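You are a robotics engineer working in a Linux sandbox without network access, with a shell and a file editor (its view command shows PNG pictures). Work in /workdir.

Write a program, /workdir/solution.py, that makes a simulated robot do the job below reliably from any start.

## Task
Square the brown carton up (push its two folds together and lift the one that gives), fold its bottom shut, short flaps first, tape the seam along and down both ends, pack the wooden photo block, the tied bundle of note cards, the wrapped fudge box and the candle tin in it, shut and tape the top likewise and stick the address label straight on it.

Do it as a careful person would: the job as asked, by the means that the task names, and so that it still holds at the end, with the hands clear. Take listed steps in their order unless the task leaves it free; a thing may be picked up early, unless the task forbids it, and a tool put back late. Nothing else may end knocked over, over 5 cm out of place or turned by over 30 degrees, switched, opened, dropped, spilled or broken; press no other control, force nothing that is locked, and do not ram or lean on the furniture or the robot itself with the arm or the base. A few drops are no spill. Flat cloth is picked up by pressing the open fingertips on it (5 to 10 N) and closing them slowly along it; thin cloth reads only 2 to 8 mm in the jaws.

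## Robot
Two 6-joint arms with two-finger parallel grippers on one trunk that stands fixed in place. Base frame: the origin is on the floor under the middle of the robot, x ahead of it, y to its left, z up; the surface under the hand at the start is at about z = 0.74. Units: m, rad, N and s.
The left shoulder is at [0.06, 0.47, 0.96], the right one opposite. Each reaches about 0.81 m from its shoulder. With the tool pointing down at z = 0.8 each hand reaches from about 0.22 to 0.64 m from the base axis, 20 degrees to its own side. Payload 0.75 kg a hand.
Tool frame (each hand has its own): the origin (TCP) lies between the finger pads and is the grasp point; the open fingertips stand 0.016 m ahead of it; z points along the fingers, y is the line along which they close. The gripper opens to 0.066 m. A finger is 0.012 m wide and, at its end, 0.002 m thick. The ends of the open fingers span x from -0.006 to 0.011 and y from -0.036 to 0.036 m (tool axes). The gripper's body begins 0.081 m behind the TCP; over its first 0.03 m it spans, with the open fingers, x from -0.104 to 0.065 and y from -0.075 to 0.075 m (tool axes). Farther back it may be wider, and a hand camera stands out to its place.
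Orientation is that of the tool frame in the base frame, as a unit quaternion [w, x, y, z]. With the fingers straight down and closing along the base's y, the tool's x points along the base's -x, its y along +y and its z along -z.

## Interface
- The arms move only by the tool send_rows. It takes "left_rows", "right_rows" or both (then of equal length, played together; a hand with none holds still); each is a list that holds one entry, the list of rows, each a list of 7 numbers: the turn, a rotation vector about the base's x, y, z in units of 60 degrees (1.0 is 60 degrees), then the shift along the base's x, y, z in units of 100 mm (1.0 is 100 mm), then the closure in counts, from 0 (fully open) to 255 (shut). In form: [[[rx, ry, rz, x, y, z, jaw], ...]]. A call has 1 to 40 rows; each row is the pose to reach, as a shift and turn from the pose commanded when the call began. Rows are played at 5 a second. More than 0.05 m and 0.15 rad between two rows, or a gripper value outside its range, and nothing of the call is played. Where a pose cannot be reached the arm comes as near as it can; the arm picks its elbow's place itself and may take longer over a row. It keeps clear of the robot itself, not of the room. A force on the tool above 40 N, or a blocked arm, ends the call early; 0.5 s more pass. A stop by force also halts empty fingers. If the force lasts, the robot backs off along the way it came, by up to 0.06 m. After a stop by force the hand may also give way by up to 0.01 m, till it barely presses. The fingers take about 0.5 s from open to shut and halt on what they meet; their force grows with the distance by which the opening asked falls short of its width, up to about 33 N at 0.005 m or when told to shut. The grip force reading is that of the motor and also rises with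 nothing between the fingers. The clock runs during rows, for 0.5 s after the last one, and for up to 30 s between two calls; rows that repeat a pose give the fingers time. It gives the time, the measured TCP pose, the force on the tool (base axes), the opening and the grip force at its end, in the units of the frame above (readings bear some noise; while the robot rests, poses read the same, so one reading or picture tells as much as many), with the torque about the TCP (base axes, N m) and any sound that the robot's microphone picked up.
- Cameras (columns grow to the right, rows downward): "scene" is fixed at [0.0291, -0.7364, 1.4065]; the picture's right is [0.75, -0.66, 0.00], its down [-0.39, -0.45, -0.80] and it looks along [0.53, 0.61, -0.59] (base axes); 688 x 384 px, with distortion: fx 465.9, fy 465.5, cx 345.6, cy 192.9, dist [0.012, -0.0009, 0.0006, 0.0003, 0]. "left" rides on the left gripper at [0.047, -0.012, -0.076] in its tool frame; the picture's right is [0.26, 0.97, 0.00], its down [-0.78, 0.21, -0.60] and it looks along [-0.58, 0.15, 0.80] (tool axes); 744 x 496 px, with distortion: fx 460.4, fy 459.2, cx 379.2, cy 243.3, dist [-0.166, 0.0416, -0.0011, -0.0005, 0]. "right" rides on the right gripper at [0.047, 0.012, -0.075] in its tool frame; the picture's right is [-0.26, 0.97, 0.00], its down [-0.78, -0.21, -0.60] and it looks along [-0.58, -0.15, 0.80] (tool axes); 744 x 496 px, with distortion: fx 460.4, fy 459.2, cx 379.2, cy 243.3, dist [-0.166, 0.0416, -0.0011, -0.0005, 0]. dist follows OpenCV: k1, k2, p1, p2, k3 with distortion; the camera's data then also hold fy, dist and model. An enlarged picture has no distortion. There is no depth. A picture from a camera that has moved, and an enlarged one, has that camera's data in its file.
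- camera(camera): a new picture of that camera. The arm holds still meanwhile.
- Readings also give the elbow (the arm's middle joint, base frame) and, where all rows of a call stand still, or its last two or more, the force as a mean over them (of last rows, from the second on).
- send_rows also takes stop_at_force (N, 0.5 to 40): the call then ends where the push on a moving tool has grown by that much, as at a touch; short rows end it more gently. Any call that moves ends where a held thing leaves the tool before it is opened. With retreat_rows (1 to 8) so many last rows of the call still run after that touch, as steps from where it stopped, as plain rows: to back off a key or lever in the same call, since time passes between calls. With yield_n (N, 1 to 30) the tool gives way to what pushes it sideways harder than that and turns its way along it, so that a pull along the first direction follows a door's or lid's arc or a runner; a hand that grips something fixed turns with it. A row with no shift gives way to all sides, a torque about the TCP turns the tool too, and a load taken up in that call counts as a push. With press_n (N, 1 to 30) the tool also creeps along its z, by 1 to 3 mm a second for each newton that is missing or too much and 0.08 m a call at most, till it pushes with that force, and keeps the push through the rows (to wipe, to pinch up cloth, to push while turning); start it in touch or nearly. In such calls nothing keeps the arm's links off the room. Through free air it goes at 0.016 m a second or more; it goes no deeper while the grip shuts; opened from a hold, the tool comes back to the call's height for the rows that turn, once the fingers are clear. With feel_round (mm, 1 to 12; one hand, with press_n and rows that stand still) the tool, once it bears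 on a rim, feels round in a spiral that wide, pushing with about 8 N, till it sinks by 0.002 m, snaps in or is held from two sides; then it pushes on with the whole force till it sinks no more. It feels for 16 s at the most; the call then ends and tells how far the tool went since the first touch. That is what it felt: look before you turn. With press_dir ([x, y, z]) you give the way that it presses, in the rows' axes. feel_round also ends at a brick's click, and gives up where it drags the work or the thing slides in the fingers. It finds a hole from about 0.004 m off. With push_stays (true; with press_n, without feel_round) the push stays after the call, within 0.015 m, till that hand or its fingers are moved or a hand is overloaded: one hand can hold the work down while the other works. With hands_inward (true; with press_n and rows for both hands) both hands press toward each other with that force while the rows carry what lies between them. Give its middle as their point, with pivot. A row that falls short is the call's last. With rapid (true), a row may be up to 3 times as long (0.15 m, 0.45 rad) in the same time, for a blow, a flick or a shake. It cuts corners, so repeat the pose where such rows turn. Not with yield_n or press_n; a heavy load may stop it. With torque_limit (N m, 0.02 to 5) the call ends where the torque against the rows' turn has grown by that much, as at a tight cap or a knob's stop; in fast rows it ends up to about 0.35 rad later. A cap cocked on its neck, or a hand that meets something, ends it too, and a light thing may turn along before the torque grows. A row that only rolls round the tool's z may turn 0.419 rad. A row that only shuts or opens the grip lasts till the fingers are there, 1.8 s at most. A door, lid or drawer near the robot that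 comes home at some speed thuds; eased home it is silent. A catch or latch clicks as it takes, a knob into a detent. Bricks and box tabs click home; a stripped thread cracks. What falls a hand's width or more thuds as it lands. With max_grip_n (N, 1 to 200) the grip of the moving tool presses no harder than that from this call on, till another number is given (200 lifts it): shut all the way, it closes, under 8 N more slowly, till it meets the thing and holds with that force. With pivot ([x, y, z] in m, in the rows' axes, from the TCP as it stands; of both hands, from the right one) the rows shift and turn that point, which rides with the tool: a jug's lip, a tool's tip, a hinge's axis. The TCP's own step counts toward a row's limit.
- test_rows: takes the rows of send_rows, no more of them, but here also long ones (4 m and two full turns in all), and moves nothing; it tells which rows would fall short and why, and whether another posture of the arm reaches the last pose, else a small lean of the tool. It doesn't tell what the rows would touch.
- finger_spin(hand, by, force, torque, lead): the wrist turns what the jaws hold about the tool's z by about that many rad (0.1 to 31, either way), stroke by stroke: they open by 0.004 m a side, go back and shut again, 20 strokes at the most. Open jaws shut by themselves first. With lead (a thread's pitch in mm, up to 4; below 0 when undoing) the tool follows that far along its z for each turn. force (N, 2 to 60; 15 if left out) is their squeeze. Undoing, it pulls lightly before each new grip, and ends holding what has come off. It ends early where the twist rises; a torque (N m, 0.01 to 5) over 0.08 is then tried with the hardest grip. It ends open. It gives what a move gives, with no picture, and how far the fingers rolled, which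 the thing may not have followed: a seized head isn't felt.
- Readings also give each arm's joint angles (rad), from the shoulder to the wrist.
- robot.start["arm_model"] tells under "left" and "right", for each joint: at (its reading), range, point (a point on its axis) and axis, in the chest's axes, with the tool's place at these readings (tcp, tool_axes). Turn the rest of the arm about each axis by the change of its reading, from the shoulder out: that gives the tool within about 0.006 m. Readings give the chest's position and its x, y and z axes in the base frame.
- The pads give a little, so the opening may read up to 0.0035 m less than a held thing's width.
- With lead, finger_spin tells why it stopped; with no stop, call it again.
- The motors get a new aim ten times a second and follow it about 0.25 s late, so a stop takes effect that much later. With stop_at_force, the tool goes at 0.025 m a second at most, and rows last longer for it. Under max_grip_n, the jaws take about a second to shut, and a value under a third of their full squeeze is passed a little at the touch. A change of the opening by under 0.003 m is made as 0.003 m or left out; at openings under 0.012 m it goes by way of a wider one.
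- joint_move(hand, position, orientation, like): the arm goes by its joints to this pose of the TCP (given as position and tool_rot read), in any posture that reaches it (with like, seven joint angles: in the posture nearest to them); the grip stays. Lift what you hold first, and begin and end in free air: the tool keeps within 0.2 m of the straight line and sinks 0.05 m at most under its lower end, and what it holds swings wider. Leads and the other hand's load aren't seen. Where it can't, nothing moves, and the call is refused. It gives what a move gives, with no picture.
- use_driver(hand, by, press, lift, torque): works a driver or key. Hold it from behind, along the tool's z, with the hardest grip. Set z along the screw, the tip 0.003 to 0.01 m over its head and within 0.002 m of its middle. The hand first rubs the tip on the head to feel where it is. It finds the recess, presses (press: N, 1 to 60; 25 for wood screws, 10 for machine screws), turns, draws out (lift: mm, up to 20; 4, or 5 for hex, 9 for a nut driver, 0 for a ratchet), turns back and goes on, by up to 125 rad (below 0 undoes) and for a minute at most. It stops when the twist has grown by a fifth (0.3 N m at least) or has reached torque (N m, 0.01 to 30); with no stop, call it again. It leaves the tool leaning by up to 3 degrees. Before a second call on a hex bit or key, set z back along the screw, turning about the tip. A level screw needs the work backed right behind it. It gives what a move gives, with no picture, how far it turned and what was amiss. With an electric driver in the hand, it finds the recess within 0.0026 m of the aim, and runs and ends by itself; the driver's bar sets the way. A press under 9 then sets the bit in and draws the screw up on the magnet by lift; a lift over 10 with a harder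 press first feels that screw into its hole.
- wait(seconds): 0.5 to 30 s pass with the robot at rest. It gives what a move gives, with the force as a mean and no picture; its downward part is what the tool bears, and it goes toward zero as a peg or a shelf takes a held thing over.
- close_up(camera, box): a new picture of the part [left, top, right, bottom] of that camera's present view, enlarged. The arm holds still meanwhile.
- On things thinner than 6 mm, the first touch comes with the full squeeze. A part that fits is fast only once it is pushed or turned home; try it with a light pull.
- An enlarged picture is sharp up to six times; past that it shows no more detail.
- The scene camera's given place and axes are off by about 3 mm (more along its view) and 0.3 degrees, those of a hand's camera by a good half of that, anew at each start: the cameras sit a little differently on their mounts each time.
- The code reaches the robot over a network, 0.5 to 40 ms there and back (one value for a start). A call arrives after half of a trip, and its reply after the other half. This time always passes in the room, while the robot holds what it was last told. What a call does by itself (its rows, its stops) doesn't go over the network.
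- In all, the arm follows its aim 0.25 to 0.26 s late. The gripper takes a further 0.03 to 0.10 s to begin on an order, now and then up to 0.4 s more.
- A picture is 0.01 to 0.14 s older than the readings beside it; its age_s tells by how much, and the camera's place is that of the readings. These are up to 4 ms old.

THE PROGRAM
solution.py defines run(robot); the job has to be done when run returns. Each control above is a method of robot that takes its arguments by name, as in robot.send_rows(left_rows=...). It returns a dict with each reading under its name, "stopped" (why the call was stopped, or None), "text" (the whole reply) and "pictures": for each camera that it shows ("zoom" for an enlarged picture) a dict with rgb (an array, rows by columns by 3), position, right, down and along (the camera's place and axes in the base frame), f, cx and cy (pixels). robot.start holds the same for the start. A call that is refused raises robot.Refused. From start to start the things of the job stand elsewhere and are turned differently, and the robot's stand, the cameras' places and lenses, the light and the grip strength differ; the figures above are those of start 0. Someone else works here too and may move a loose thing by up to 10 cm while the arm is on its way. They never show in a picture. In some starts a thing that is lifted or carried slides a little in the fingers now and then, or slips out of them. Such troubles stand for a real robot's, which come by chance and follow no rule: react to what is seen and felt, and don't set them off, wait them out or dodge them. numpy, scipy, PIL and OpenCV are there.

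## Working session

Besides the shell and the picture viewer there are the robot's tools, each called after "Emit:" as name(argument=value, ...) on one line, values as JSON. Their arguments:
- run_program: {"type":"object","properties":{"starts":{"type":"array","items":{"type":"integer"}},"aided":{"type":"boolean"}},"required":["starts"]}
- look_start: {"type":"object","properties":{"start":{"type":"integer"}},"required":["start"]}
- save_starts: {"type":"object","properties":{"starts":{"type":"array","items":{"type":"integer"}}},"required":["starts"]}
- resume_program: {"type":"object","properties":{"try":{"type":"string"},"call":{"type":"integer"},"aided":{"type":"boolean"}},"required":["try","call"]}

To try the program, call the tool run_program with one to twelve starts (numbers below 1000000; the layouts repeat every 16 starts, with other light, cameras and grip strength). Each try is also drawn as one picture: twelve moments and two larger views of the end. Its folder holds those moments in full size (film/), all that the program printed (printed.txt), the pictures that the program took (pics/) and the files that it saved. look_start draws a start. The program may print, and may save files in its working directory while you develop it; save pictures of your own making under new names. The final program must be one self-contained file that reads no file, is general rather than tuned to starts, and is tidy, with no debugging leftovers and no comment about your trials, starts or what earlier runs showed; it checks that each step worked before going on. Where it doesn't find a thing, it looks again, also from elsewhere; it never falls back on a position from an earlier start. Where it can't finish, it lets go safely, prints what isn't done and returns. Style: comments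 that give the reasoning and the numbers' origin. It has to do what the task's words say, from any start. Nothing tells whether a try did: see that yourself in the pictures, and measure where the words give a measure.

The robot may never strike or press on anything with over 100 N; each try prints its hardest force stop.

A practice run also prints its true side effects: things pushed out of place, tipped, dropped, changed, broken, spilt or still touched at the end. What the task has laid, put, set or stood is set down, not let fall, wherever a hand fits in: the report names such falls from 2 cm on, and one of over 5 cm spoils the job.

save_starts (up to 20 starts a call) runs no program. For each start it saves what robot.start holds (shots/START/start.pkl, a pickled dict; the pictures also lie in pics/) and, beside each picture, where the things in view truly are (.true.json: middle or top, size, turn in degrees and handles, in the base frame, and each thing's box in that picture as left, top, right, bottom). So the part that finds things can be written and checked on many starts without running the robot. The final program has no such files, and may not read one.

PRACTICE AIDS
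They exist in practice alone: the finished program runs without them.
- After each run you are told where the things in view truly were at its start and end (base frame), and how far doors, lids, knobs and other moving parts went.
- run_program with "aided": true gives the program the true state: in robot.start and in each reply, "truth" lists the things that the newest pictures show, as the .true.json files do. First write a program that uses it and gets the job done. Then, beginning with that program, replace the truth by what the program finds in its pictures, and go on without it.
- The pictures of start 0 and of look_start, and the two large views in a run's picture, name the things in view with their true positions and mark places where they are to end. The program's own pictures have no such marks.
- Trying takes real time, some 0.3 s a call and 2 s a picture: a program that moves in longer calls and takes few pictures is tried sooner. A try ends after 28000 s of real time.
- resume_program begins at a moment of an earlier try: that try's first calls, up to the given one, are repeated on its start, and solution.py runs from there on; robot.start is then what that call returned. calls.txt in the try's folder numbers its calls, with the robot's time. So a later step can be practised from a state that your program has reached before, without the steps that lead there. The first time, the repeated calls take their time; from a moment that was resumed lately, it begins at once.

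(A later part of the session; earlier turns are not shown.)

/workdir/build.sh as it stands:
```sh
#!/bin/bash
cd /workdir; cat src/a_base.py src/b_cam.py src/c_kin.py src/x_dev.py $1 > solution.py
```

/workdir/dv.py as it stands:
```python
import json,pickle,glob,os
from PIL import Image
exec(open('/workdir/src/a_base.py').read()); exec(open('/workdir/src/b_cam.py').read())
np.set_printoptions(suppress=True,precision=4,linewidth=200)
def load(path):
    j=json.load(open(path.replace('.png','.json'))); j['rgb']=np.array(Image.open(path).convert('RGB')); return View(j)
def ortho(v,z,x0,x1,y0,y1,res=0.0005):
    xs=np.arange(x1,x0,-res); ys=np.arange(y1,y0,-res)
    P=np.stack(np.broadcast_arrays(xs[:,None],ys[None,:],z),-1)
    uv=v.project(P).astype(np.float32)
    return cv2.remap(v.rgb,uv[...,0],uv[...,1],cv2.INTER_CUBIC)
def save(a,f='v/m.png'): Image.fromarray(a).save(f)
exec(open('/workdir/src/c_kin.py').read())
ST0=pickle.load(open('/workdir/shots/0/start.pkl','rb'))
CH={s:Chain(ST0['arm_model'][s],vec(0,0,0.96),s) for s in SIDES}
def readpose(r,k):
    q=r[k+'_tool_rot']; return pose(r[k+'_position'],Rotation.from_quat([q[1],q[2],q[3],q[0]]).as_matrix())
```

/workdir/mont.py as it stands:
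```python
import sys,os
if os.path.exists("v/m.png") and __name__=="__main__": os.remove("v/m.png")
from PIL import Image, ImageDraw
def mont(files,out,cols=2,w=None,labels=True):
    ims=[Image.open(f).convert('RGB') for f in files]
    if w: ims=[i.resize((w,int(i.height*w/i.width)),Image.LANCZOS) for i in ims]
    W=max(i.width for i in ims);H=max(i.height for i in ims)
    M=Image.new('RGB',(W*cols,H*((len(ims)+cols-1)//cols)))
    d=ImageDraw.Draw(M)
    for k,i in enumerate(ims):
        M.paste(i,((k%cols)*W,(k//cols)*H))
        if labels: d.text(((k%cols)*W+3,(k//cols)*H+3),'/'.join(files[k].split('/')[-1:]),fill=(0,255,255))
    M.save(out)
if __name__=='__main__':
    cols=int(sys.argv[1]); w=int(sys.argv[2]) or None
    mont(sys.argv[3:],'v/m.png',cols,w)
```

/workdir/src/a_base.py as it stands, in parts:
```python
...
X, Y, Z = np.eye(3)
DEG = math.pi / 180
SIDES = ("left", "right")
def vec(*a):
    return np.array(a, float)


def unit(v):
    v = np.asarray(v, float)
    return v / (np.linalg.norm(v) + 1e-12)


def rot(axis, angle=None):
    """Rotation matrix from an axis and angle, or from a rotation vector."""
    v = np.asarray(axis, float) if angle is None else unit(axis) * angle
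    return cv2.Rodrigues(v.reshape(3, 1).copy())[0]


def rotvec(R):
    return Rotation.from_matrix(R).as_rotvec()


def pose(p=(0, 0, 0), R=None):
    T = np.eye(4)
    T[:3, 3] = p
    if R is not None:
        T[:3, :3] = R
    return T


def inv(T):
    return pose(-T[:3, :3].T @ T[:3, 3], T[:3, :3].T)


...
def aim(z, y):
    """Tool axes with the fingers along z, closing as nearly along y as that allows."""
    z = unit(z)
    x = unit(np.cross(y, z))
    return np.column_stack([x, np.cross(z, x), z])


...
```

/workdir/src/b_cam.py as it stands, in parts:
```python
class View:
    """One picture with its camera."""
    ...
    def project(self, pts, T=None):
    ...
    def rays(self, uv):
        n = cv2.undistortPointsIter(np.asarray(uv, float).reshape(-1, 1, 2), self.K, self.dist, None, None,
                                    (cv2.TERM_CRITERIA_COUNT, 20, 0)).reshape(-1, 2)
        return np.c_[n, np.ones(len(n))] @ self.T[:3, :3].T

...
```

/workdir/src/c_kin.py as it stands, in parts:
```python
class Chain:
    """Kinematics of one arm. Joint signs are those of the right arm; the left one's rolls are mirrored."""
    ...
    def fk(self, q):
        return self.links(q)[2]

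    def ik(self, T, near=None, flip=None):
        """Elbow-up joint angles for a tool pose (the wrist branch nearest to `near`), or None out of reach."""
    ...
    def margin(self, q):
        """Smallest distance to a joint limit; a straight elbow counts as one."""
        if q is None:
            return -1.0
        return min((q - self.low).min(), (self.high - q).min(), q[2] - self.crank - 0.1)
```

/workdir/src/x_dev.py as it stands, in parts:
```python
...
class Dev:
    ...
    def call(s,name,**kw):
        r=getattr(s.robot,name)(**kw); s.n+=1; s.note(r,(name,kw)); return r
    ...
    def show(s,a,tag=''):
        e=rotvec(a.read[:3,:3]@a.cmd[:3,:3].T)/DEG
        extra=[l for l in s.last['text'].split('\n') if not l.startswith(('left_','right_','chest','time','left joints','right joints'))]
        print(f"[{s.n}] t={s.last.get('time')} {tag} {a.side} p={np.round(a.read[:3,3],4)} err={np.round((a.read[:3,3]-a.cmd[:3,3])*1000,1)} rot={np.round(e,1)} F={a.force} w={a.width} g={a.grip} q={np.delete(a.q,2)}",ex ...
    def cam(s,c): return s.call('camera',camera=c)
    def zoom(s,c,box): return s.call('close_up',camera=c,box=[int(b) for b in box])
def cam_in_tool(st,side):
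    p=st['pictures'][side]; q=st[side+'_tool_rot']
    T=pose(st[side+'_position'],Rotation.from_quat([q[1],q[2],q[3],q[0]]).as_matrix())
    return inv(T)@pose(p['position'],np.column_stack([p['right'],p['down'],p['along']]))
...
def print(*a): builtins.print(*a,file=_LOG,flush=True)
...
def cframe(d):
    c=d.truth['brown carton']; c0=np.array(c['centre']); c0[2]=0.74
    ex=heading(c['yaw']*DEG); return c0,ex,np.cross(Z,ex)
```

Emit:
run_program(starts=[0,3,11], aided=true)

```text
start 0: the program ran to its end; ended at 168 s after 130 calls; force stops 1, the hardest at 42 N; side effects: none; picture: runs/016_start0/film.png
truly, at the start (base frame, m): brown carton middle [0.433, -0.187, 0.742], turned -98.0 degrees; wooden photo block middle [0.381, 0.142, 0.752], turned -179.0 degrees; brown carton inside top [0.391, -0.181, 0.813], turned -98.0 degrees; tied bundle of note cards middle [0.4, 0.016, 0.75], turned -112.0 degrees; wrapped fudge box middle [0.485, 0.18, 0.757], turned 86.0 degrees; candle tin middle [0.301, -0.026, 0.757], turned -81.0 degrees; address label middle [0.538, 0.02, 0.815], turned -74.0 degrees; brown carton back wall middle [0.413, -0.326, 0.751], turned to 178.0 degrees (shut 90.0, open 0.0); brown carton back bottom flap middle [0.33, -0.314, 0.751], turned to 0.0 degrees (shut 90.0, open 0.0); brown carton right wall middle [0.408, -0.356, 0.744], turned to 2.0 degrees (shut 90.0, open 0.0); brown carton right bottom flap middle [0.329, -0.344, 0.744], turned to -0.0 degrees (shut 90.0, open 0.0); brown carton back top flap middle [0.496, -0.338, 0.751], turned to 0.0 degrees (shut 90.0, open 0.0); brown carton right top flap middle [0.488, -0.367, 0.744], turned to -0.0 degrees (shut 90.0, open 0.0); brown carton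 front bottom flap middle [0.35, -0.175, 0.742], turned to 0.0 degrees (shut 90.0, open 0.0); brown carton left wall middle [0.437, -0.157, 0.748], turned to 2.0 degrees (shut 90.0, open 0.0); brown carton left bottom flap middle [0.358, -0.146, 0.748], turned to 0.0 degrees (shut 90.0, open 0.0)
truly, at the end (base frame, m): brown carton middle [0.433, -0.187, 0.742], turned -98.0 degrees; wooden photo block middle [0.381, 0.142, 0.752], turned -179.0 degrees; brown carton inside top [0.391, -0.181, 0.813], turned -98.0 degrees; tied bundle of note cards middle [0.4, 0.016, 0.75], turned -112.0 degrees; wrapped fudge box middle [0.485, 0.18, 0.757], turned 86.0 degrees; candle tin middle [0.301, -0.026, 0.757], turned -81.0 degrees; address label middle [0.538, 0.02, 0.815], turned -74.0 degrees
truly, parts that move: brown carton back wall turns from 90 (shut) to 0 (open) degrees: 178 at the start, 178 to 178 on the way, 178 at the end; brown carton back bottom flap turns from 90 (shut) to 0 (open) degrees: 0 at the start, 0 to 0 on the way, 0 at the end; brown carton right wall turns from 90 (shut) to 0 (open) degrees: 2 at the start, 2 to 2 on the way, 2 at the end; brown carton right bottom flap turns from 90 (shut) to 0 (open) degrees: -0 at the start, -0 to -0 on the way, -0 at the end; brown carton back top flap turns from 90 (shut) to 0 (open) degrees: 0 at the start, 0 to 0 on the way, 0 at the end; brown carton right top flap turns from 90 (shut) to 0 (open) degrees: -0 at the start, -0 to -0 on the way, -0 at the end; brown carton front bottom flap turns from 90 (shut) to 0 (open) degrees: 0 at the start, 0 to 0 on the way, 0 at the end; brown carton left wall turns from 90 (shut) to 0 (open) degrees: 2 at the start, 2 to 2 on the way, 2 at the end

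start 3: the program ran to its end; ended at 170 s after 132 calls; force stops 0; side effects: none; picture: runs/016_start3/film.png
truly, at the start (base frame, m): brown carton middle [0.33, -0.244, 0.742], turned -85.0 degrees; wooden photo block middle [0.36, -0.028, 0.752], turned -15.0 degrees; brown carton inside top [0.288, -0.248, 0.813], turned -85.0 degrees; tied bundle of note cards middle [0.475, -0.039, 0.75], turned -48.0 degrees; wrapped fudge box middle [0.324, 0.067, 0.757], turned 96.0 degrees; candle tin middle [0.424, 0.082, 0.757], turned 16.0 degrees; address label middle [0.578, -0.054, 0.815], turned -99.0 degrees; brown carton back top flap middle [0.425, -0.377, 0.751], turned to 0.0 degrees (shut 90.0, open 0.0); brown carton back wall middle [0.342, -0.384, 0.751], turned to 178.0 degrees (shut 90.0, open 0.0); brown carton front top flap middle [0.413, -0.237, 0.742], turned to 0.0 degrees (shut 90.0, open 0.0); brown carton back bottom flap middle [0.258, -0.391, 0.751], turned to 0.0 degrees (shut 90.0, open 0.0); brown carton left top flap middle [0.407, -0.208, 0.748], turned to 0.0 degrees (shut 90.0, open 0.0); brown carton left wall middle [0.327, -0.214, 0.748], turned to 2.0 degrees (shut 90.0, open 0.0); carton leaflet middle [0.722, -0.365, 0.873], turned -91.0 degrees; brown carton front bottom flap middle [0.246, -0.251, 0.742], turned to 0.0 degrees (shut 90.0, open 0.0); brown carton left bottom flap middle [0.248, -0.221, 0.748], turned to 0.0 degrees (shut 90.0, open 0.0)
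truly, at the end (base frame, m): brown carton middle [0.33, -0.244, 0.742], turned -85.0 degrees; wooden photo block middle [0.36, -0.028, 0.752], turned -15.0 degrees; tied bundle of note cards middle [0.475, -0.039, 0.75], turned -48.0 degrees; wrapped fudge box middle [0.324, 0.067, 0.757], turned 96.0 degrees; candle tin middle [0.424, 0.082, 0.757], turned 16.0 degrees; address label middle [0.578, -0.054, 0.815], turned -99.0 degrees; light switch rocker middle [0.836, 0.0, 1.143], turned to 7.0 degrees (shut -7.0, open 7.0); carton leaflet middle [0.7, -0.342, 0.873], turned -95.0 degrees; label feeder middle [0.604, -0.057, 0.777], turned -99.0 degrees
truly, parts that move: brown carton back top flap turns from 90 (shut) to 0 (open) degrees: 0 at the start, 0 to 0 on the way, 0 at the end; brown carton back wall turns from 90 (shut) to 0 (open) degrees: 178 at the start, 178 to 178 on the way, 178 at the end; brown carton front top flap turns from 90 (shut) to 0 (open) degrees: 0 at the start, 0 to 0 on the way, 0 at the end; brown carton back bottom flap turns from 90 (shut) to 0 (open) degrees: 0 at the start, 0 to 0 on the way, 0 at the end; brown carton left top flap turns from 90 (shut) to 0 (open) degrees: 0 at the start, 0 to 0 on the way, 0 at the end; brown carton left wall turns from 90 (shut) to 0 (open) degrees: 2 at the start, 2 to 2 on the way, 2 at the end; brown carton front bottom flap turns from 90 (shut) to 0 (open) degrees: 0 at the start, 0 to 0 on the way, 0 at the end; brown carton left bottom flap turns from 90 (shut) to 0 (open) degrees: 0 at the start, 0 to 0 on the way, 0 at the end

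start 11: the program ran to its end; ended at 126 s after 129 calls; force stops 0; side effects: none; picture: runs/016_start11/film.png
truly, at the start (base frame, m): brown carton middle [0.48, -0.063, 0.742], turned -69.0 degrees; wooden photo block middle [0.357, 0.183, 0.752], turned -88.0 degrees; brown carton inside top [0.441, -0.078, 0.813], turned -69.0 degrees; tied bundle of note cards middle [0.498, 0.123, 0.75], turned -100.0 degrees; wrapped fudge box middle [0.344, 0.267, 0.757], turned 54.0 degrees; candle tin middle [0.491, 0.306, 0.757], turned -110.0 degrees; address label middle [0.602, 0.214, 0.815], turned -98.0 degrees; brown carton left bottom flap middle [0.395, -0.064, 0.748], turned to 0.0 degrees (shut 90.0, open 0.0); brown carton front bottom flap middle [0.402, -0.093, 0.742], turned to 0.0 degrees (shut 90.0, open 0.0); brown carton left wall middle [0.469, -0.035, 0.748], turned to 2.0 degrees (shut 90.0, open 0.0); label feeder middle [0.628, 0.21, 0.777], turned -98.0 degrees; brown carton back bottom flap middle [0.452, -0.224, 0.751], turned to 0.0 degrees (shut 90.0, open 0.0); brown carton back wall middle [0.53, -0.194, 0.751], turned to 178.0 degrees (shut 90.0, open 0.0); brown carton left top flap middle [0.544, -0.007, 0.748], turned to 0.0 degrees (shut 90.0, open 0.0); brown carton front top flap middle [0.559, -0.034, 0.742], turned to 0.0 degrees (shut 90.0, open 0.0)
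truly, at the end (base frame, m): wooden photo block middle [0.357, 0.183, 0.752], turned -88.0 degrees; brown carton inside top [0.441, -0.078, 0.813], turned -69.0 degrees; tied bundle of note cards middle [0.498, 0.123, 0.75], turned -100.0 degrees; wrapped fudge box middle [0.344, 0.267, 0.757], turned 54.0 degrees; candle tin middle [0.491, 0.306, 0.757], turned -110.0 degrees; address label middle [0.602, 0.214, 0.815], turned -98.0 degrees; brown carton back wall middle [0.53, -0.194, 0.751], turned to 178.0 degrees (shut 90.0, open 0.0); brown carton right wall middle [0.541, -0.223, 0.744], turned to 2.0 degrees (shut 90.0, open 0.0); brown carton back bottom flap middle [0.452, -0.224, 0.751], turned to 0.0 degrees (shut 90.0, open 0.0); brown carton back top flap middle [0.608, -0.164, 0.751], turned to 0.0 degrees (shut 90.0, open 0.0); brown carton right top flap middle [0.615, -0.194, 0.744], turned to -0.0 degrees (shut 90.0, open 0.0); red tape gun middle [0.485, -0.388, 0.769], turned 16.0 degrees; light switch rocker middle [0.886, 0.25, 1.143], turned to 7.0 degrees (shut -7.0, open 7.0); carton leaflet middle [0.774, -0.107, 0.873], turned -92.0 degrees; brown carton front bottom flap middle [0.402, -0.093, 0.742], turned to 0.0 degrees (shut 90.0, open 0.0); brown carton left wall middle [0.469, -0.035, 0.748], turned to 2.0 degrees (shut 90.0, open 0.0)
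truly, parts that move: brown carton left bottom flap turns from 90 (shut) to 0 (open) degrees: 0 at the start, 0 to 0 on the way, 0 at the end; brown carton front bottom flap turns from 90 (shut) to 0 (open) degrees: 0 at the start, 0 to 0 on the way, 0 at the end; brown carton left wall turns from 90 (shut) to 0 (open) degrees: 2 at the start, 2 to 2 on the way, 2 at the end; brown carton back bottom flap turns from 90 (shut) to 0 (open) degrees: 0 at the start, 0 to 0 on the way, 0 at the end; brown carton back wall turns from 90 (shut) to 0 (open) degrees: 178 at the start, 178 to 178 on the way, 178 at the end; brown carton left top flap turns from 90 (shut) to 0 (open) degrees: 0 at the start, 0 to 0 on the way, 0 at the end; brown carton front top flap turns from 90 (shut) to 0 (open) degrees: 0 at the start, 0 to 0 on the way, 0 at the end; brown carton back top flap turns from 90 (shut) to 0 (open) degrees: 0 at the start, 0 to 0 on the way, 0 at the end
```

```bash
cd /workdir; ls runs/016_start0/pics/*.png | wc -l; python3 mont.py 6 300 $(ls runs/016_start11/pics/*.png | sed -n '1~3p'); cat runs/016_start11/pics/$(ls runs/016_start11/pics | grep json | sed -n 5p); grep -n stopped runs/016_start*/out.txt | cut -c1-200
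```

```text
68
{"position": [0.2579, 0.1403, 1.0388], "right": [0.2355, -0.471, 0.85], "down": [-0.5799, -0.77, -0.266], "along": [0.7799, -0.4303, -0.4546], "f": 460.4, "cx": 379.2, "cy": 243.3, "fy": 459.2, "dist": [-0.166, 0.0416, -0.0011, -0.0005, 0], "model": "radial", "age_s": 0.094}runs/016_start0/out.txt:36:  stopped: stopped in row 3 (right hand): the force on the tool passed its limit at 42 N (the readings are from after the stop); the commanded pose is now the measured one
runs/016_start11/out.txt:26:  stopped: stopped in row 7 (left hand): the arm was blocked; the commanded pose is now the measured one
runs/016_start11/out.txt:31:  stopped: stopped in row 7 (left hand): the arm was blocked; the commanded pose is now the measured one
runs/016_start3/out.txt:32:  stopped: stopped in row 11 (left hand): the arm was blocked; the commanded pose is now the measured one
runs/016_start3/out.txt:46:  stopped: stopped in row 8 (right hand): the arm was blocked (hand on something outside); the commanded pose is now the measured one
```

View /workdir/v/m.png

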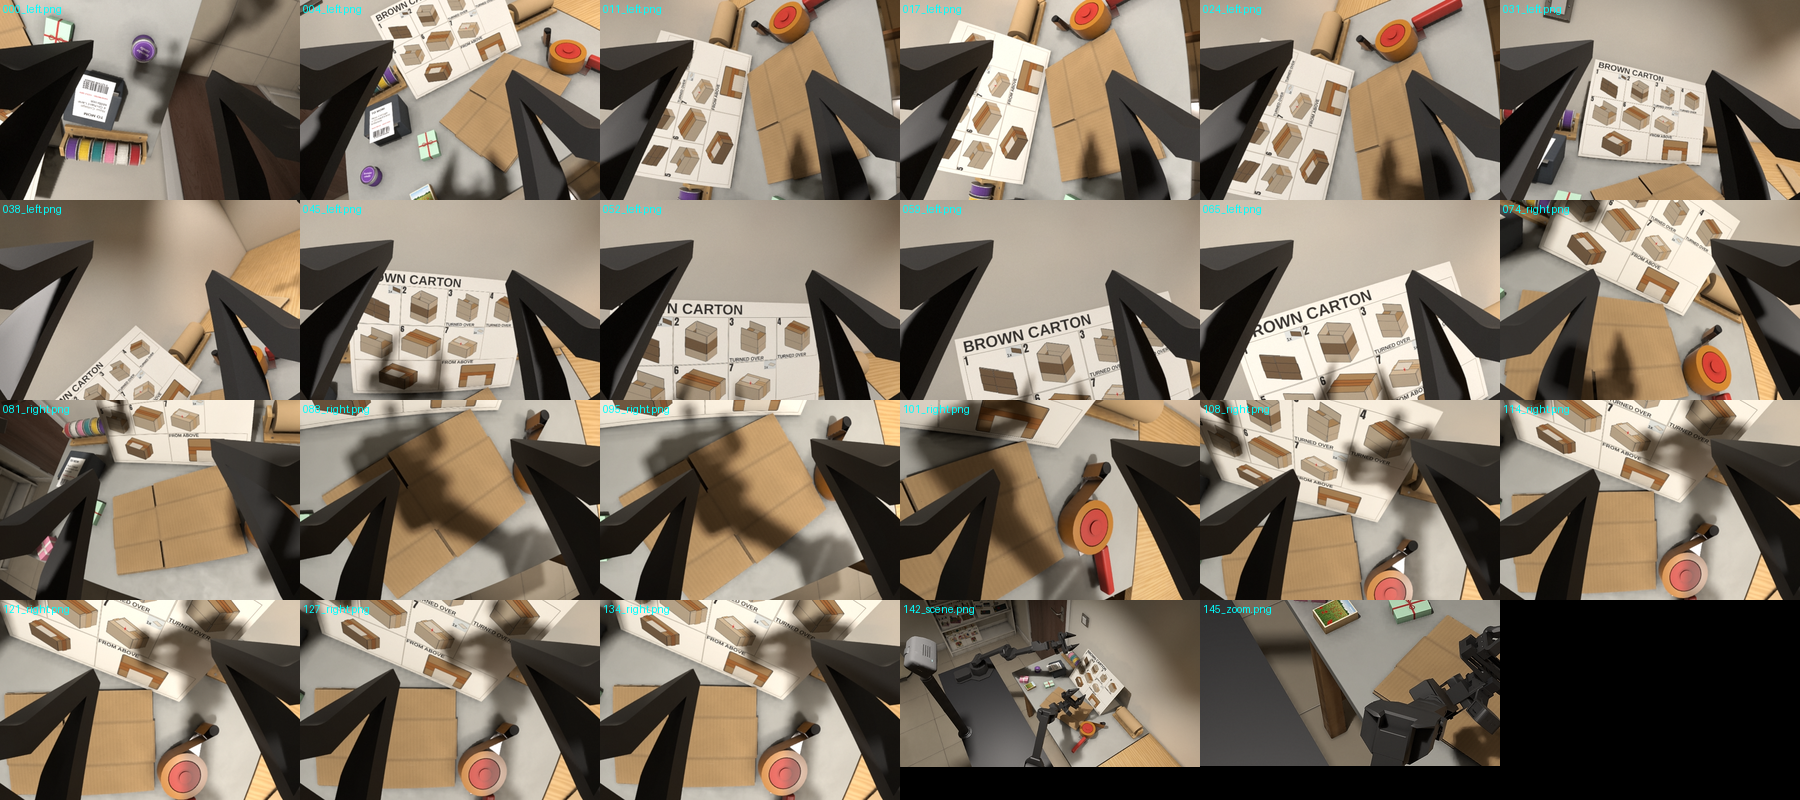

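```bash
cd /workdir; python3 - <<'EOF'
import pickle,numpy as np
np.set_printoptions(suppress=True,precision=3,linewidth=200)
for run in ['016_start11','016_start0','016_start3']:
    log=pickle.load(open(f'runs/{run}/log.pkl','rb'))
    print(run); seen=0
    for n,w,r,cl,cr in log:
        if w[0]=='send_rows':
            ex=[l for l in r['text'].split('\n') if not l.startswith(('left_','right_','chest','time','left joints','right joints','stops so far'))]
            if ex and seen<7:
                seen+=1
                s='left' if 'left_rows' in w[1] else 'right'
                print(n,s,len(w[1][s+'_rows'][0]),(cl if s=='left' else cr)[:3,3],r[s+'_position'],np.delete(r[s+'_joint angles'],2),[e[:420] for e in ex])
EOF
```

```text
016_start11
8 left 8 [ 0.392 -0.019  0.944] [0.3428, -0.0251, 1.0734] [ 1.058  0.143  1.772 -0.506  0.037  2.691] ['left hand out of reach, approached as far as the arm can: row 3 (row 3: joint 6 at its end (1 is at the shoulder); short by 0.011 m and 0.035 rad)']
10 left 4 [ 0.326 -0.116  1.025] [0.3448, -0.0275, 1.073] [ 1.068  0.155  1.749 -0.735  0.075  2.92 ] ['left hand out of reach, approached as far as the arm can: row 1 (row 1: joint 6 at its end (1 is at the shoulder); short by 0.029 m and 0.087 rad)']
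12 left 3 [ 0.348 -0.086  0.955] [0.3496, -0.0248, 1.0682] [ 1.054  0.161  1.761 -0.775  0.049  3.011] ['left hand out of reach, approached as far as the arm can: row 1 (row 1: joint 6 at its end (1 is at the shoulder); short by 0.01 m and 0.035 rad)']
14 left 11 [0.374 0.128 1.091] [0.3493, -0.0249, 1.0674] [ 1.052  0.161  1.763 -0.784  0.047  3.019] ["left hand out of reach, approached as far as the arm can: row 1 (row 1: the arm can't take that pose from this posture; short by 0.029 m and 0.122 rad)"]
16 left 11 [ 0.31  -0.087  1.04 ] [0.3688, -0.0371, 1.0569] [ 1.058  0.241  1.662 -0.782  0.143  3.049] ['left hand out of reach, approached as far as the arm can: row 1 (row 1: joint 6 at its end (1 is at the shoulder); short by 0.012 m and 0.035 rad)']
18 left 21 [ 0.345 -0.141  1.063] [0.3663, -0.0576, 1.0701] [ 1.052  0.272  1.611 -0.394  0.056  2.621] ["left hand out of reach, approached as far as the arm can: row 1 (row 1: the arm can't take that pose from this posture; short by 0.004 m and 0.017 rad)"]
20 left 24 [ 0.296 -0.034  1.124] [0.3657, -0.0631, 1.0763] [ 1.052  0.279  1.6   -0.208  0.023  2.463] ["left hand out of reach, approached as far as the arm can: row 1 (row 1: the arm can't take that pose from this posture; short by 0.017 m and 0.07 rad)"]
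016_start0
4 left 9 [ 0.38  -0.205  0.986] [0.4622, -0.1617, 1.0239] [0.993 0.815 0.955 1.508 0.044 0.77 ] ["left hand out of reach, approached as far as the arm can: row 5 (row 5: the arm can't take that pose from this posture; short by 0.013 m and 0.07 rad)"]
10 left 10 [ 0.401 -0.062  1.121] [0.3993, 0.0331, 1.1786] [ 0.901  0.023  1.841  3.063  0.33  -0.431] ['left hand out of reach, approached as far as the arm can: row 2 (row 2: joint 4 at its end (1 is at the shoulder); short by 0.004 m and 0.035 rad)']
12 left 19 [0.316 0.013 1.135] [0.3645, 0.0339, 1.2838] [0.66  0.576 0.255 0.915 1.63  0.88 ] ['left hand out of reach, approached as far as the arm can: row 14 (row 14: the arm is stretched; short by 0.011 m and 0.105 rad)']
18 left 11 [ 0.306 -0.114  1.038] [0.3915, -0.0807, 1.1668] [1.009 0.305 1.391 1.677 0.065 0.202] ["left hand out of reach, approached as far as the arm can: row 10 (row 10: the arm can't take that pose from this posture; short by 0.014 m and 0.07 rad)"]
22 left 17 [ 0.336 -0.165  1.066] [0.5454, -0.1119, 1.1933] [ 0.88   0.864  0.473  3.056 -0.164 -0.639] ['left hand out of reach, approached as far as the arm can: row 2 (row 2: joint 4 at its end (1 is at the shoulder); short by 0.017 m and 0.087 rad)']
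24 left 13 [0.42  0.143 1.116] [0.5498, -0.1022, 1.1867] [ 0.866  0.813  0.567  3.058 -0.154 -0.564] ['left hand out of reach, approached as far as the arm can: row 2 (row 2: joint 4 at its end (1 is at the shoulder); short by 0.02 m and 0.087 rad)']
26 left 12 [ 0.29  -0.056  1.127] [0.5521, -0.1063, 1.1961] [ 0.873  0.93   0.293  3.039 -0.339 -0.532] ['left hand out of reach, approached as far as the arm can: row 1 (row 1: joint 4 at its end (1 is at the shoulder); short by 0.017 m and 0.052 rad)']
016_start3
6 left 7 [ 0.39  -0.076  1.124] [0.4777, -0.0349, 1.0807] [0.86  0.407 1.426 1.386 0.065 2.08 ] ["left hand out of reach, approached as far as the arm can: row 3 (row 3: the arm can't take that pose from this posture; short by 0.008 m and 0.035 rad)"]
23 left 15 [ 0.41  -0.169  1.026] [0.3751, -0.0415, 1.0924] [1.012 0.22  1.63  0.372 0.058 2.719] ["left hand out of reach, approached as far as the arm can: row 1 (row 1: the arm can't take that pose from this posture; short by 0.007 m and 0.035 rad)"]
25 left 12 [ 0.349 -0.006  1.029] [0.3768, -0.0418, 1.0949] [1.012 0.22  1.63  0.33  0.04  2.82 ] ['left hand out of reach, approached as far as the arm can: row 1 (row 1: joint 6 at its end (1 is at the shoulder); short by 0.003 m and 0.07 rad)']
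27 left 15 [0.316 0.173 1.011] [0.3824, -0.0389, 1.0965] [1.004 0.22  1.63  0.309 0.031 2.763] ["left hand out of reach, approached as far as the arm can: row 1 (row 1: the arm can't take that pose from this posture; short by 0.007 m and 0.035 rad)"]
29 left 32 [ 0.444 -0.055  1.069] [0.3836, -0.0393, 1.1001] [1.004 0.22  1.627 0.323 0.017 2.751] ["left hand out of reach, approached as far as the arm can: row 1 (row 1: the arm can't take that pose from this posture; short by 0.03 m and 0.122 rad)"]
31 left 22 [0.489 0.064 1.111] [0.3891, -0.0409, 1.1114] [ 1.     0.223  1.609  0.298 -0.01   2.747] ['left hand out of reach, approached as far as the arm can: row 1 (row 1: joint 6 at its end (1 is at the shoulder); short by 0.022 m and 0.087 rad)']
33 left 21 [ 0.439 -0.008  1.085] [0.3896, -0.042, 1.1132] [ 1.     0.227  1.602  0.286 -0.01   2.759] ["left hand out of reach, approached as far as the arm can: row 1 (row 1: the arm can't take that pose from this posture; short by 0.023 m and 0.105 rad)"]
```

```bash
cd /workdir; cat >> src/x_dev.py <<'EOF'
def quat(Rm):
    x,y,z,w=Rotation.from_matrix(Rm).as_quat(); return [float(w),float(x),float(y),float(z)]
def jmove(d,a,q):
    T=a.ch.fk(q); like=np.insert(q*a.ch.sign,2,0.0)
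    r=d.call('joint_move',hand=a.side,position=[float(v) for v in T[:3,3]],orientation=quat(T[:3,:3]),like=[float(v) for v in like])
    a.cmd=T.copy()
    if r['stopped']: print('  stopped',r['stopped']); a.cmd=a.read.copy()
    return r
def setup(d):
    st=d.log[0][2]
    for a in (d.L,d.R):
        a.ch=Chain(st['arm_model'][a.side],vec(0,0,0.96),a.side); a.C=cam_in_tool(st,a.side)
EOF
cat > e3.py <<'EOF'
def main(d,L,R):
    setup(d); rng=np.random.default_rng(2)
    lf=d.truth.get('carton leaflet'); c0,ex,ey=cframe(d)
    lc=np.array(lf['centre']) if lf else vec(0.72,c0[1]-0.08,0.87)
    park={L:pose((0.25,0.40,1.05),aim(-Z,Y)),R:pose((0.25,-0.66,1.05),aim(-Z,Y))}
    for a,o in ((L,R),(R,L)):
        jmove(d,o,o.ch.ik(park[o],flip=0))
        k=0
        while k<30:
            tgt=lc*0.5+c0*0.5+rng.uniform(-1,1,3)*vec(0.08,0.1,0.03)
            p=vec(rng.uniform(0.15,0.5),rng.uniform(-0.3,0.25) if a is L else rng.uniform(-0.6,0.0),rng.uniform(0.95,1.25))
            al=unit(tgt-p); right=unit(np.cross(al,Z)); Rc=np.column_stack([right,np.cross(al,right),al])
            Rc=Rc@rot(Z,rng.uniform(-2.5,2.5))
            T=pose(p,Rc)@inv(a.C)
            q=a.ch.ik(T,flip=0)
            if a.ch.margin(q)<0.15 or T[2,3]<0.9 or T[0,3]>0.52 or q[4]<0.35 or T[0,3]<0.22 or abs(q[3])>2: continue
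            try: jmove(d,a,q)
            except d.robot.Refused as e: print('refused',e); continue
            d.show(a); print('     want',q*a.ch.sign); d.cam(a.side); k+=1
    jmove(d,R,R.ch.ik(park[R],flip=0))
    r=d.cam('scene'); v=View(r['pictures']['scene'])
    for P in (lc,c0):
        u=v.project(P)
        for dx in (-55,55):
            b=np.array([u[0]+dx-86,u[1]-48*1.0,u[0]+dx+86,u[1]+48])
            b[[0,2]]+=max(0,-b[0])-max(0,b[2]-v.w); b[[1,3]]+=max(0,-b[1])-max(0,b[3]-v.h)
            d.zoom('scene',b)
EOF
./build.sh e3.py
```

```text
(no output)
```

Emit:
run_program(starts=[0,11], aided=true)

```text
start 0: the program ran to its end; ended at 160 s after 129 calls; force stops 0; side effects: none; picture: runs/017_start0/film.png
truly, at the start (base frame, m): brown carton middle [0.433, -0.187, 0.742], turned -98.0 degrees; wooden photo block middle [0.381, 0.142, 0.752], turned -179.0 degrees; brown carton inside top [0.391, -0.181, 0.813], turned -98.0 degrees; tied bundle of note cards middle [0.4, 0.016, 0.75], turned -112.0 degrees; wrapped fudge box middle [0.485, 0.18, 0.757], turned 86.0 degrees; candle tin middle [0.301, -0.026, 0.757], turned -81.0 degrees; address label middle [0.538, 0.02, 0.815], turned -74.0 degrees; brown carton back wall middle [0.413, -0.326, 0.751], turned to 178.0 degrees (shut 90.0, open 0.0); brown carton back bottom flap middle [0.33, -0.314, 0.751], turned to 0.0 degrees (shut 90.0, open 0.0); brown carton right wall middle [0.408, -0.356, 0.744], turned to 2.0 degrees (shut 90.0, open 0.0); brown carton right bottom flap middle [0.329, -0.344, 0.744], turned to -0.0 degrees (shut 90.0, open 0.0); brown carton back top flap middle [0.496, -0.338, 0.751], turned to 0.0 degrees (shut 90.0, open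 0.0); brown carton right top flap middle [0.488, -0.367, 0.744], turned to -0.0 degrees (shut 90.0, open 0.0); brown carton front bottom flap middle [0.35, -0.175, 0.742], turned to 0.0 degrees (shut 90.0, open 0.0); brown carton left wall middle [0.437, -0.157, 0.748], turned to 2.0 degrees (shut 90.0, open 0.0); brown carton left bottom flap middle [0.358, -0.146, 0.748], turned to 0.0 degrees (shut 90.0, open 0.0)
truly, at the end (base frame, m): brown carton middle [0.433, -0.187, 0.742], turned -98.0 degrees; wooden photo block middle [0.381, 0.142, 0.752], turned -179.0 degrees; brown carton inside top [0.391, -0.181, 0.813], turned -98.0 degrees; tied bundle of note cards middle [0.4, 0.016, 0.75], turned -112.0 degrees; wrapped fudge box middle [0.485, 0.18, 0.757], turned 86.0 degrees; candle tin middle [0.301, -0.026, 0.757], turned -81.0 degrees; address label middle [0.538, 0.02, 0.815], turned -74.0 degrees; red tape gun middle [0.49, -0.592, 0.769], turned -4.0 degrees; cardboard base middle [0.404, -0.91, 0.745], turned 108.0 degrees; brown carton right bottom flap middle [0.329, -0.344, 0.744], turned to -0.0 degrees (shut 90.0, open 0.0)
truly, parts that move: brown carton back wall turns from 90 (shut) to 0 (open) degrees: 178 at the start, 178 to 178 on the way, 178 at the end; brown carton back bottom flap turns from 90 (shut) to 0 (open) degrees: 0 at the start, 0 to 0 on the way, 0 at the end; brown carton right wall turns from 90 (shut) to 0 (open) degrees: 2 at the start, 2 to 2 on the way, 2 at the end; brown carton right bottom flap turns from 90 (shut) to 0 (open) degrees: -0 at the start, -0 to -0 on the way, -0 at the end; brown carton back top flap turns from 90 (shut) to 0 (open) degrees: 0 at the start, 0 to 0 on the way, 0 at the end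; brown carton right top flap turns from 90 (shut) to 0 (open) degrees: -0 at the start, -0 to -0 on the way, -0 at the end; brown carton front bottom flap turns from 90 (shut) to 0 (open) degrees: 0 at the start, 0 to 0 on the way, 0 at the end; brown carton left wall turns from 90 (shut) to 0 (open) degrees: 2 at the start, 2 to 2 on the way, 2 at the end

start 11: the program ran to its end; ended at 167 s after 130 calls; force stops 0; side effects: none; picture: runs/017_start11/film.png
truly, at the start (base frame, m): brown carton middle [0.48, -0.063, 0.742], turned -69.0 degrees; wooden photo block middle [0.357, 0.183, 0.752], turned -88.0 degrees; brown carton inside top [0.441, -0.078, 0.813], turned -69.0 degrees; tied bundle of note cards middle [0.498, 0.123, 0.75], turned -100.0 degrees; wrapped fudge box middle [0.344, 0.267, 0.757], turned 54.0 degrees; candle tin middle [0.491, 0.306, 0.757], turned -110.0 degrees; address label middle [0.602, 0.214, 0.815], turned -98.0 degrees; brown carton left bottom flap middle [0.395, -0.064, 0.748], turned to 0.0 degrees (shut 90.0, open 0.0); brown carton front bottom flap middle [0.402, -0.093, 0.742], turned to 0.0 degrees (shut 90.0, open 0.0); brown carton left wall middle [0.469, -0.035, 0.748], turned to 2.0 degrees (shut 90.0, open 0.0); label feeder middle [0.628, 0.21, 0.777], turned -98.0 degrees; brown carton back bottom flap middle [0.452, -0.224, 0.751], turned to 0.0 degrees (shut 90.0, open 0.0); brown carton back wall middle [0.53, -0.194, 0.751], turned to 178.0 degrees (shut 90.0, open 0.0); brown carton left top flap middle [0.544, -0.007, 0.748], turned to 0.0 degrees (shut 90.0, open 0.0); brown carton front top flap middle [0.559, -0.034, 0.742], turned to 0.0 degrees (shut 90.0, open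 0.0)
truly, at the end (base frame, m): brown carton middle [0.48, -0.063, 0.742], turned -69.0 degrees; wooden photo block middle [0.357, 0.183, 0.752], turned -88.0 degrees; brown carton inside top [0.441, -0.078, 0.813], turned -69.0 degrees; tied bundle of note cards middle [0.498, 0.123, 0.75], turned -100.0 degrees; wrapped fudge box middle [0.344, 0.267, 0.757], turned 54.0 degrees; candle tin middle [0.491, 0.306, 0.757], turned -110.0 degrees; address label middle [0.602, 0.214, 0.815], turned -98.0 degrees; cardboard base middle [0.555, -0.763, 0.745], turned 63.0 degrees
truly, parts that move: brown carton left bottom flap turns from 90 (shut) to 0 (open) degrees: 0 at the start, 0 to 0 on the way, 0 at the end; brown carton front bottom flap turns from 90 (shut) to 0 (open) degrees: 0 at the start, 0 to 0 on the way, 0 at the end; brown carton left wall turns from 90 (shut) to 0 (open) degrees: 2 at the start, 2 to 2 on the way, 2 at the end; brown carton back bottom flap turns from 90 (shut) to 0 (open) degrees: 0 at the start, 0 to 0 on the way, 0 at the end; brown carton back wall turns from 90 (shut) to 0 (open) degrees: 178 at the start, 178 to 178 on the way, 178 at the end; brown carton left top flap turns from 90 (shut) to 0 (open) degrees: 0 at the start, 0 to 0 on the way, 0 at the end; brown carton front top flap turns from 90 (shut) to 0 (open) degrees: 0 at the start, 0 to 0 on the way, 0 at the end; brown carton back top flap turns from 90 (shut) to 0 (open) degrees: 0 at the start, 0 to 0 on the way, 0 at the end
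```

```bash
cd /workdir; cat > sfm.py <<'EOF'
from dv import *
import sys,scipy.sparse as sp
def skew(v):
    S=np.zeros(v.shape[:-1]+(3,3)); S[...,0,1]=-v[...,2];S[...,0,2]=v[...,1];S[...,1,0]=v[...,2];S[...,1,2]=-v[...,0];S[...,2,0]=-v[...,1];S[...,2,1]=v[...,0]; return S
def pics(run):
    log=pickle.load(open(f'runs/{run}/log.pkl','rb'))
    files=sorted(glob.glob(f'runs/{run}/pics/*.png')); files=[f for f in files if not os.path.basename(f).startswith('000')]
    calls=[(n,w,r,cl,cr) for n,w,r,cl,cr in log if w[0] in('camera','close_up')]
    assert len(calls)==len(files),(len(calls),len(files))
    out=[];last=log[0][2]; k=0
    for n,w,r,cl,cr in log:
        if 'left_position' in r: last=r
        if w[0] in('camera','close_up'):
            v=load(files[k]); v.file=files[k]; k+=1; v.side=w[1]['camera']; v.r=last; v.cmd=cl if v.side=='left' else cr; v.n=n; out.append(v)
    return out,log
def features(V):
    sift=cv2.SIFT_create(1200,contrastThreshold=0.02)
    for s in SIDES:
        G=[cv2.cvtColor(v.rgb,cv2.COLOR_RGB2GRAY) for v in V if v.side==s]
        if not G: continue
        m=(np.percentile(G,70,axis=0)>75).astype(np.uint8); m=cv2.erode(m,np.ones((15,15),np.uint8))
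        for v in V:
            if v.side==s: v.mask=m
    for v in V:
        kp,de=sift.detectAndCompute(cv2.cvtColor(v.rgb,cv2.COLOR_RGB2GRAY),getattr(v,'mask',None))
        v.uv=np.array([k.pt for k in kp])-0.25; de=np.sqrt(de/de.sum(1,keepdims=True)); v.de=de
        d=v.rays(v.uv)@v.T[:3,:3]; v.xy=d[:,:2]
def tracks(V):
    par={}
    def find(a):
        while par.setdefault(a,a)!=a: par[a]=par[par[a]]; a=par[a]
        return a
    prs=[]
    for i in range(len(V)):
        for j in range(i):
            S=V[i].de@V[j].de.T; b=S.argmax(1); s1=S[np.arange(len(b)),b]; mut=S.argmax(0)[b]==np.arange(len(b)); S[np.arange(len(b)),b]=0; s2=S.max(1)
            ok=np.where(mut&((2-2*s1)<0.7**2*(2-2*s2)))[0]
            if len(ok)<20: continue
            E,m=cv2.findEssentialMat(V[i].xy[ok],V[j].xy[b[ok]],np.eye(3),cv2.USAC_ACCURATE,0.999,1.0/460)
            if m is None or m.sum()<18: continue
            prs+=[(s1[a],(i,a),(j,b[a])) for a in ok[m.ravel()>0]]
    prs.sort(key=lambda p:-p[0]); mem={}
    for _,a,b in prs:
        ra,rb=find(a),find(b)
        if ra==rb: continue
        A,B=mem.get(ra,{a[0]}),mem.get(rb,{b[0]})
        if A&B: continue
        par[ra]=rb; mem[rb]=A|B
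    T={}
    for a in list(par): T.setdefault(find(a),[]).append(a)
    return [t for t in T.values() if len(t)>=3]
def tri(Ts,ci,pi,xy,n):
    d=np.einsum('nij,nj->ni',Ts[ci,:3,:3],np.c_[xy,np.ones(len(xy))]); d/=np.linalg.norm(d,axis=1,keepdims=True)
    M=np.eye(3)-d[:,:,None]*d[:,None,:]; A=np.zeros((n,3,3)); b=np.zeros((n,3))
    np.add.at(A,pi,M); np.add.at(b,pi,np.einsum('nij,nj->ni',M,Ts[ci,:3,3]))
    return np.linalg.solve(A+1e-4*np.eye(3),(b+1e-4*vec(0.65,-0.2,0.85))[...,None])[...,0]
def ba(V,Ts,P,ci,pi,xy,sig,iters,prior=(0.02,0.08)):
    T0=np.array([v.T for v in V]); f=np.array([v.K[0,0] for v in V])[ci]; f=np.minimum(f,1200); nc=len(V); n=len(P)
    pw=np.array([[1/prior[0]]*3+[1/prior[1]]*3 if v.side!='scene' else [1/0.003]*3+[1/0.005]*3 for v in V]).ravel()
    for it in range(iters):
        R=Ts[ci,:3,:3]; w=P[pi]-Ts[ci,:3,3]; c=np.einsum('nji,nj->ni',R,w); z=np.maximum(c[:,2],0.05)
        e=(c[:,:2]/z[:,None]-xy)*f[:,None]; en=np.linalg.norm(e,axis=1); s=sig[min(it,len(sig)-1)]
        wt=1/(1+(en/s)**2)/max(0.4,s/2)**2
        D=np.zeros((len(z),2,3)); D[:,0,0]=D[:,1,1]=1/z; D[:,:,2]=-c[:,:2]/z[:,None]**2; D*=f[:,None,None]
        Jp=D@R.transpose(0,2,1); Jc=np.concatenate([-Jp,Jp@skew(w)],2)
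        U=np.zeros((nc,6,6)); np.add.at(U,ci,wt[:,None,None]*Jc.transpose(0,2,1)@Jc)
        Vv=np.zeros((n,3,3)); np.add.at(Vv,pi,wt[:,None,None]*Jp.transpose(0,2,1)@Jp); Vv+=np.eye(3)*400
        gc=np.zeros((nc,6)); np.add.at(gc,ci,np.einsum('n,nki,nk->ni',wt,Jc,e)); gp=np.zeros((n,3)); np.add.at(gp,pi,np.einsum('n,nki,nk->ni',wt,Jp,e))
        W=np.zeros((nc,6,n,3)); W[ci,:,pi,:]=wt[:,None,None]*Jc.transpose(0,2,1)@Jp
        Vi=np.linalg.inv(Vv); Y=np.einsum('cinj,njk->cink',W,Vi,optimize=True).reshape(nc*6,-1); W=W.reshape(nc*6,-1)
        from scipy.linalg import block_diag
        e0=np.array([np.r_[Ts[k,:3,3]-T0[k,:3,3],rotvec(Ts[k,:3,:3]@T0[k,:3,:3].T)] for k in range(nc)]).ravel()
        S=block_diag(*U)-Y@W.T+np.diag(pw**2); g=gc.ravel()-Y@gp.ravel()+pw**2*e0
        dc=-np.linalg.solve(S,g); dp=-np.einsum('nij,nj->ni',Vi,gp+(W.T@dc).reshape(n,3))
        P=P+dp; dc=dc.reshape(nc,6)
        Ts=np.array([pose(Ts[k,:3,3]+dc[k,:3],rot(dc[k,3:])@Ts[k,:3,:3]) for k in range(nc)])
    return Ts,P,en,np.linalg.inv(U+np.eye(6))
if __name__=='__main__':
  for run in sys.argv[1:]:
    V,log=pics(run); features(V); TR=tracks(V); TR.sort(key=lambda t:-len(t)); TR=TR[:2500]
    ci=np.array([a[0] for t in TR for a in t]); pi=np.array([k for k,t in enumerate(TR) for a in t]); xy=np.array([V[a[0]].xy[a[1]] for t in TR for a in t])
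    print(len(TR),len(ci),np.bincount(ci,minlength=len(V)))
    Ts=np.array([v.T for v in V]); P=tri(Ts,ci,pi,xy,len(TR))
    Ts,P,en,C=ba(V,Ts,P,ci,pi,xy,[40,30,20,15,10,8,6,4,3,2,2,1.5,1],40)
    print('median',np.median(en),(en<1.5).mean())
    pickle.dump(dict(Ts=Ts,P=P,C=C,n=np.bincount(ci[en<1.5],minlength=len(V)),side=[v.side for v in V],r=[v.r for v in V],T0=[v.T for v in V],cmd=[v.cmd for v in V],start=log[0][2]),open(f'v/sfm_{run}.pkl','wb'))
    for k,v in enumerate(V):
        if k%4==0 or v.side=='scene': print(v.side,(en[ci==k]<1.5).sum(),np.round((Ts[k,:3,3]-v.T[:3,3])*1e3,1),np.round(rotvec(Ts[k,:3,:3]@v.T[:3,:3].T)/DEG,2),np.round(np.sqrt(np.diag(C[k]))*1e3,2))
EOF
time python3 sfm.py 017_start0 017_start11
```

```text
2370 21053 [528 305 436 494 293 456 469 346 358 584 568 599 585 288 554 449 533 335 489 429 587 295 424 388 303 394 673 417 520 615 289 212 116 257 217 192 185 181 272 202 245 257 309 176 317 163 107 347 373
 255 123 308 281 292 306 350 305 248 157 182  97   7  11   0   0]
median 0.3535554936153978 0.8942668503301192
left 489 [-0.  -0.  -3.1] [-5.59  0.87  2.48] [0.16 0.2  0.35 0.32 0.56 0.28]
left 256 [1.6 2.7 2.6] [-3.88  4.4   2.81] [0.32 0.39 0.48 0.48 0.9  0.45]
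left 313 [ 3.6 -0.   4.3] [-1.51  4.78  3.16] [0.05 0.05 0.13 0.2  0.27 0.16]
left 523 [ 1.5 -2.6  2.4] [0.25 3.5  3.89] [0.12 0.09 0.18 0.24 0.32 0.11]
left 504 [ 2.   1.5 -3.8] [-5.47  3.68  0.69] [0.16 0.14 0.3  0.3  0.46 0.2 ]
left 536 [ 1.7 -3.6  3.6] [-2.32  3.5   4.69] [0.11 0.13 0.23 0.27 0.44 0.28]
left 273 [3.5 0.2 4.1] [-2.61  4.57  3.65] [0.18 0.2  0.27 0.31 0.55 0.32]
left 472 [ 4.3 -2.1  2.8] [0.53 4.7  2.23] [0.13 0.08 0.16 0.24 0.3  0.21]
right 95 [-4.1 -6.  -1.8] [ 1.85 -0.31 -1.37] [0.36 0.29 0.24 0.65 1.04 0.46]
right 146 [-2.  -4.1 -4. ] [ 1.4  -0.69 -0.87] [0.09 0.11 0.07 0.32 0.25 0.24]
right 207 [-5.6 -1.1 -5. ] [ 1.95 -0.77 -1.44] [0.41 0.34 0.33 0.49 0.56 0.78]
right 285 [-2.5 -3.2 -4.3] [ 1.35 -0.24 -0.79] [0.17 0.25 0.29 0.35 0.61 0.44]
right 349 [-2.  -1.3  1. ] [ 1.25  0.3  -1.35] [0.33 0.33 0.36 0.39 0.73 0.51]
right 258 [-0.8 -0.1  1.4] [ 1.39  0.23 -1.63] [0.31 0.26 0.45 0.41 1.08 0.45]
right 271 [-3.2 -0.7 -3. ] [ 1.24  0.18 -1.04] [0.2  0.24 0.46 0.37 0.82 0.33]
scene 82 [-1.5  2.  -1.5] [ 0.06 -0.29 -0.07] [1.25 0.57 1.37 0.55 1.69 0.71]
scene 6 [ 1.6 -0.6  3. ] [ 0.1  -0.01  0.11] [4.24 2.83 2.92 3.99 3.17 3.03]
scene 10 [0.  1.3 0.2] [ 0.18 -0.13 -0.05] [2.15 1.27 1.67 1.59 2.05 1.72]
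scene 0 [0. 0. 0.] [0. 0. 0.] [1000. 1000. 1000. 1000. 1000. 1000.]
scene 0 [0. 0. 0.] [0. 0. 0.] [1000. 1000. 1000. 1000. 1000. 1000.]
2500 27147 [527 288 461 422 409 478 301 356 552 534 545 496 225 515 554 509 285 367 510 410 367 439 440 594 384 144 199 500 493 348 532 223 407 547 442 471 573 571 514 452 480 585 206 534 544 409 564 506 434
 411 299 559 388 431 565 351 534 447 573 289 121 210 201  23  99]
median 0.36877996134803664 0.8878697461966332
left 495 [ 0.9 -2.4  7.4] [ 2.43 -1.26 -1.3 ] [0.16 0.3  0.35 0.38 0.57 0.36]
left 360 [ 0.7  4.  -3. ] [ 1.87 -2.8  -3.21] [0.14 0.23 0.22 0.35 0.41 0.38]
left 497 [ 4.3  3.6 -1.3] [ 2.28 -2.05 -2.6 ] [0.18 0.15 0.31 0.31 0.5  0.26]
left 185 [-0.2  1.2 -1.4] [ 1.08 -2.25 -2.73] [0.19 0.13 0.27 0.43 0.45 0.32]
left 240 [-1.8 -2.1 -2.9] [ 1.98 -2.35 -2.5 ] [0.33 0.13 0.24 0.33 0.8  0.39]
left 335 [-0.7 -6.2  6.2] [ 3.16 -2.3  -2.08] [0.29 0.25 0.26 0.5  0.69 0.56]
left 342 [ 5.3 -1.1  5.9] [ 2.47 -1.66 -2.8 ] [0.16 0.25 0.28 0.32 0.5  0.49]
left 445 [-1.5  1.7 -2.2] [ 2.34 -3.12 -2.42] [0.15 0.27 0.3  0.31 0.55 0.38]
right 352 [ 3.6 -2.7  0.2] [ 2.35  1.2  -0.6 ] [0.11 0.17 0.21 0.25 0.6  0.42]
right 532 [-1.  -0.7  3.5] [ 2.22 -0.38 -1.89] [0.17 0.09 0.17 0.15 0.32 0.15]
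right 430 [-1.4 -4.2  3. ] [ 2.26 -0.3  -1.98] [0.32 0.2  0.32 0.4  0.45 0.36]
right 506 [0.5 2.  0.6] [ 2.47  0.37 -1.18] [0.18 0.24 0.19 0.31 0.47 0.39]
right 372 [ 3.2 -3.4 -0. ] [ 2.34  1.03 -0.5 ] [0.17 0.26 0.22 0.34 0.62 0.65]
right 347 [-1.  -1.3  3. ] [ 2.01 -0.25 -2.74] [0.18 0.1  0.19 0.17 0.35 0.18]
right 487 [ 1.  -3.8 -2.8] [ 1.97  1.42 -1.42] [0.15 0.22 0.32 0.28 0.57 0.38]
scene 110 [-0.8  0.2 -2.2] [-0.1   0.08  0.18] [3.03 0.91 2.29 0.64 1.95 0.55]
scene 172 [ 0.1 -0.5  0. ] [-0.05  0.16  0.2 ] [0.77 0.63 0.66 0.37 0.43 0.38]
scene 169 [-0.2  1.   0.6] [-0.09  0.18  0.14] [1.05 0.86 1.02 0.49 0.62 0.64]
scene 17 [-2.5 -1.2  1. ] [-0.04  0.12  0.14] [6.2  4.92 5.04 3.34 3.52 2.17]
scene 77 [ 0.6  1.7 -0.4] [-0.09  0.19  0.14] [1.16 0.99 1.09 0.58 0.66 0.67]
real	0m59.038s
user	1m38.560s
sys	0m1.277s
```

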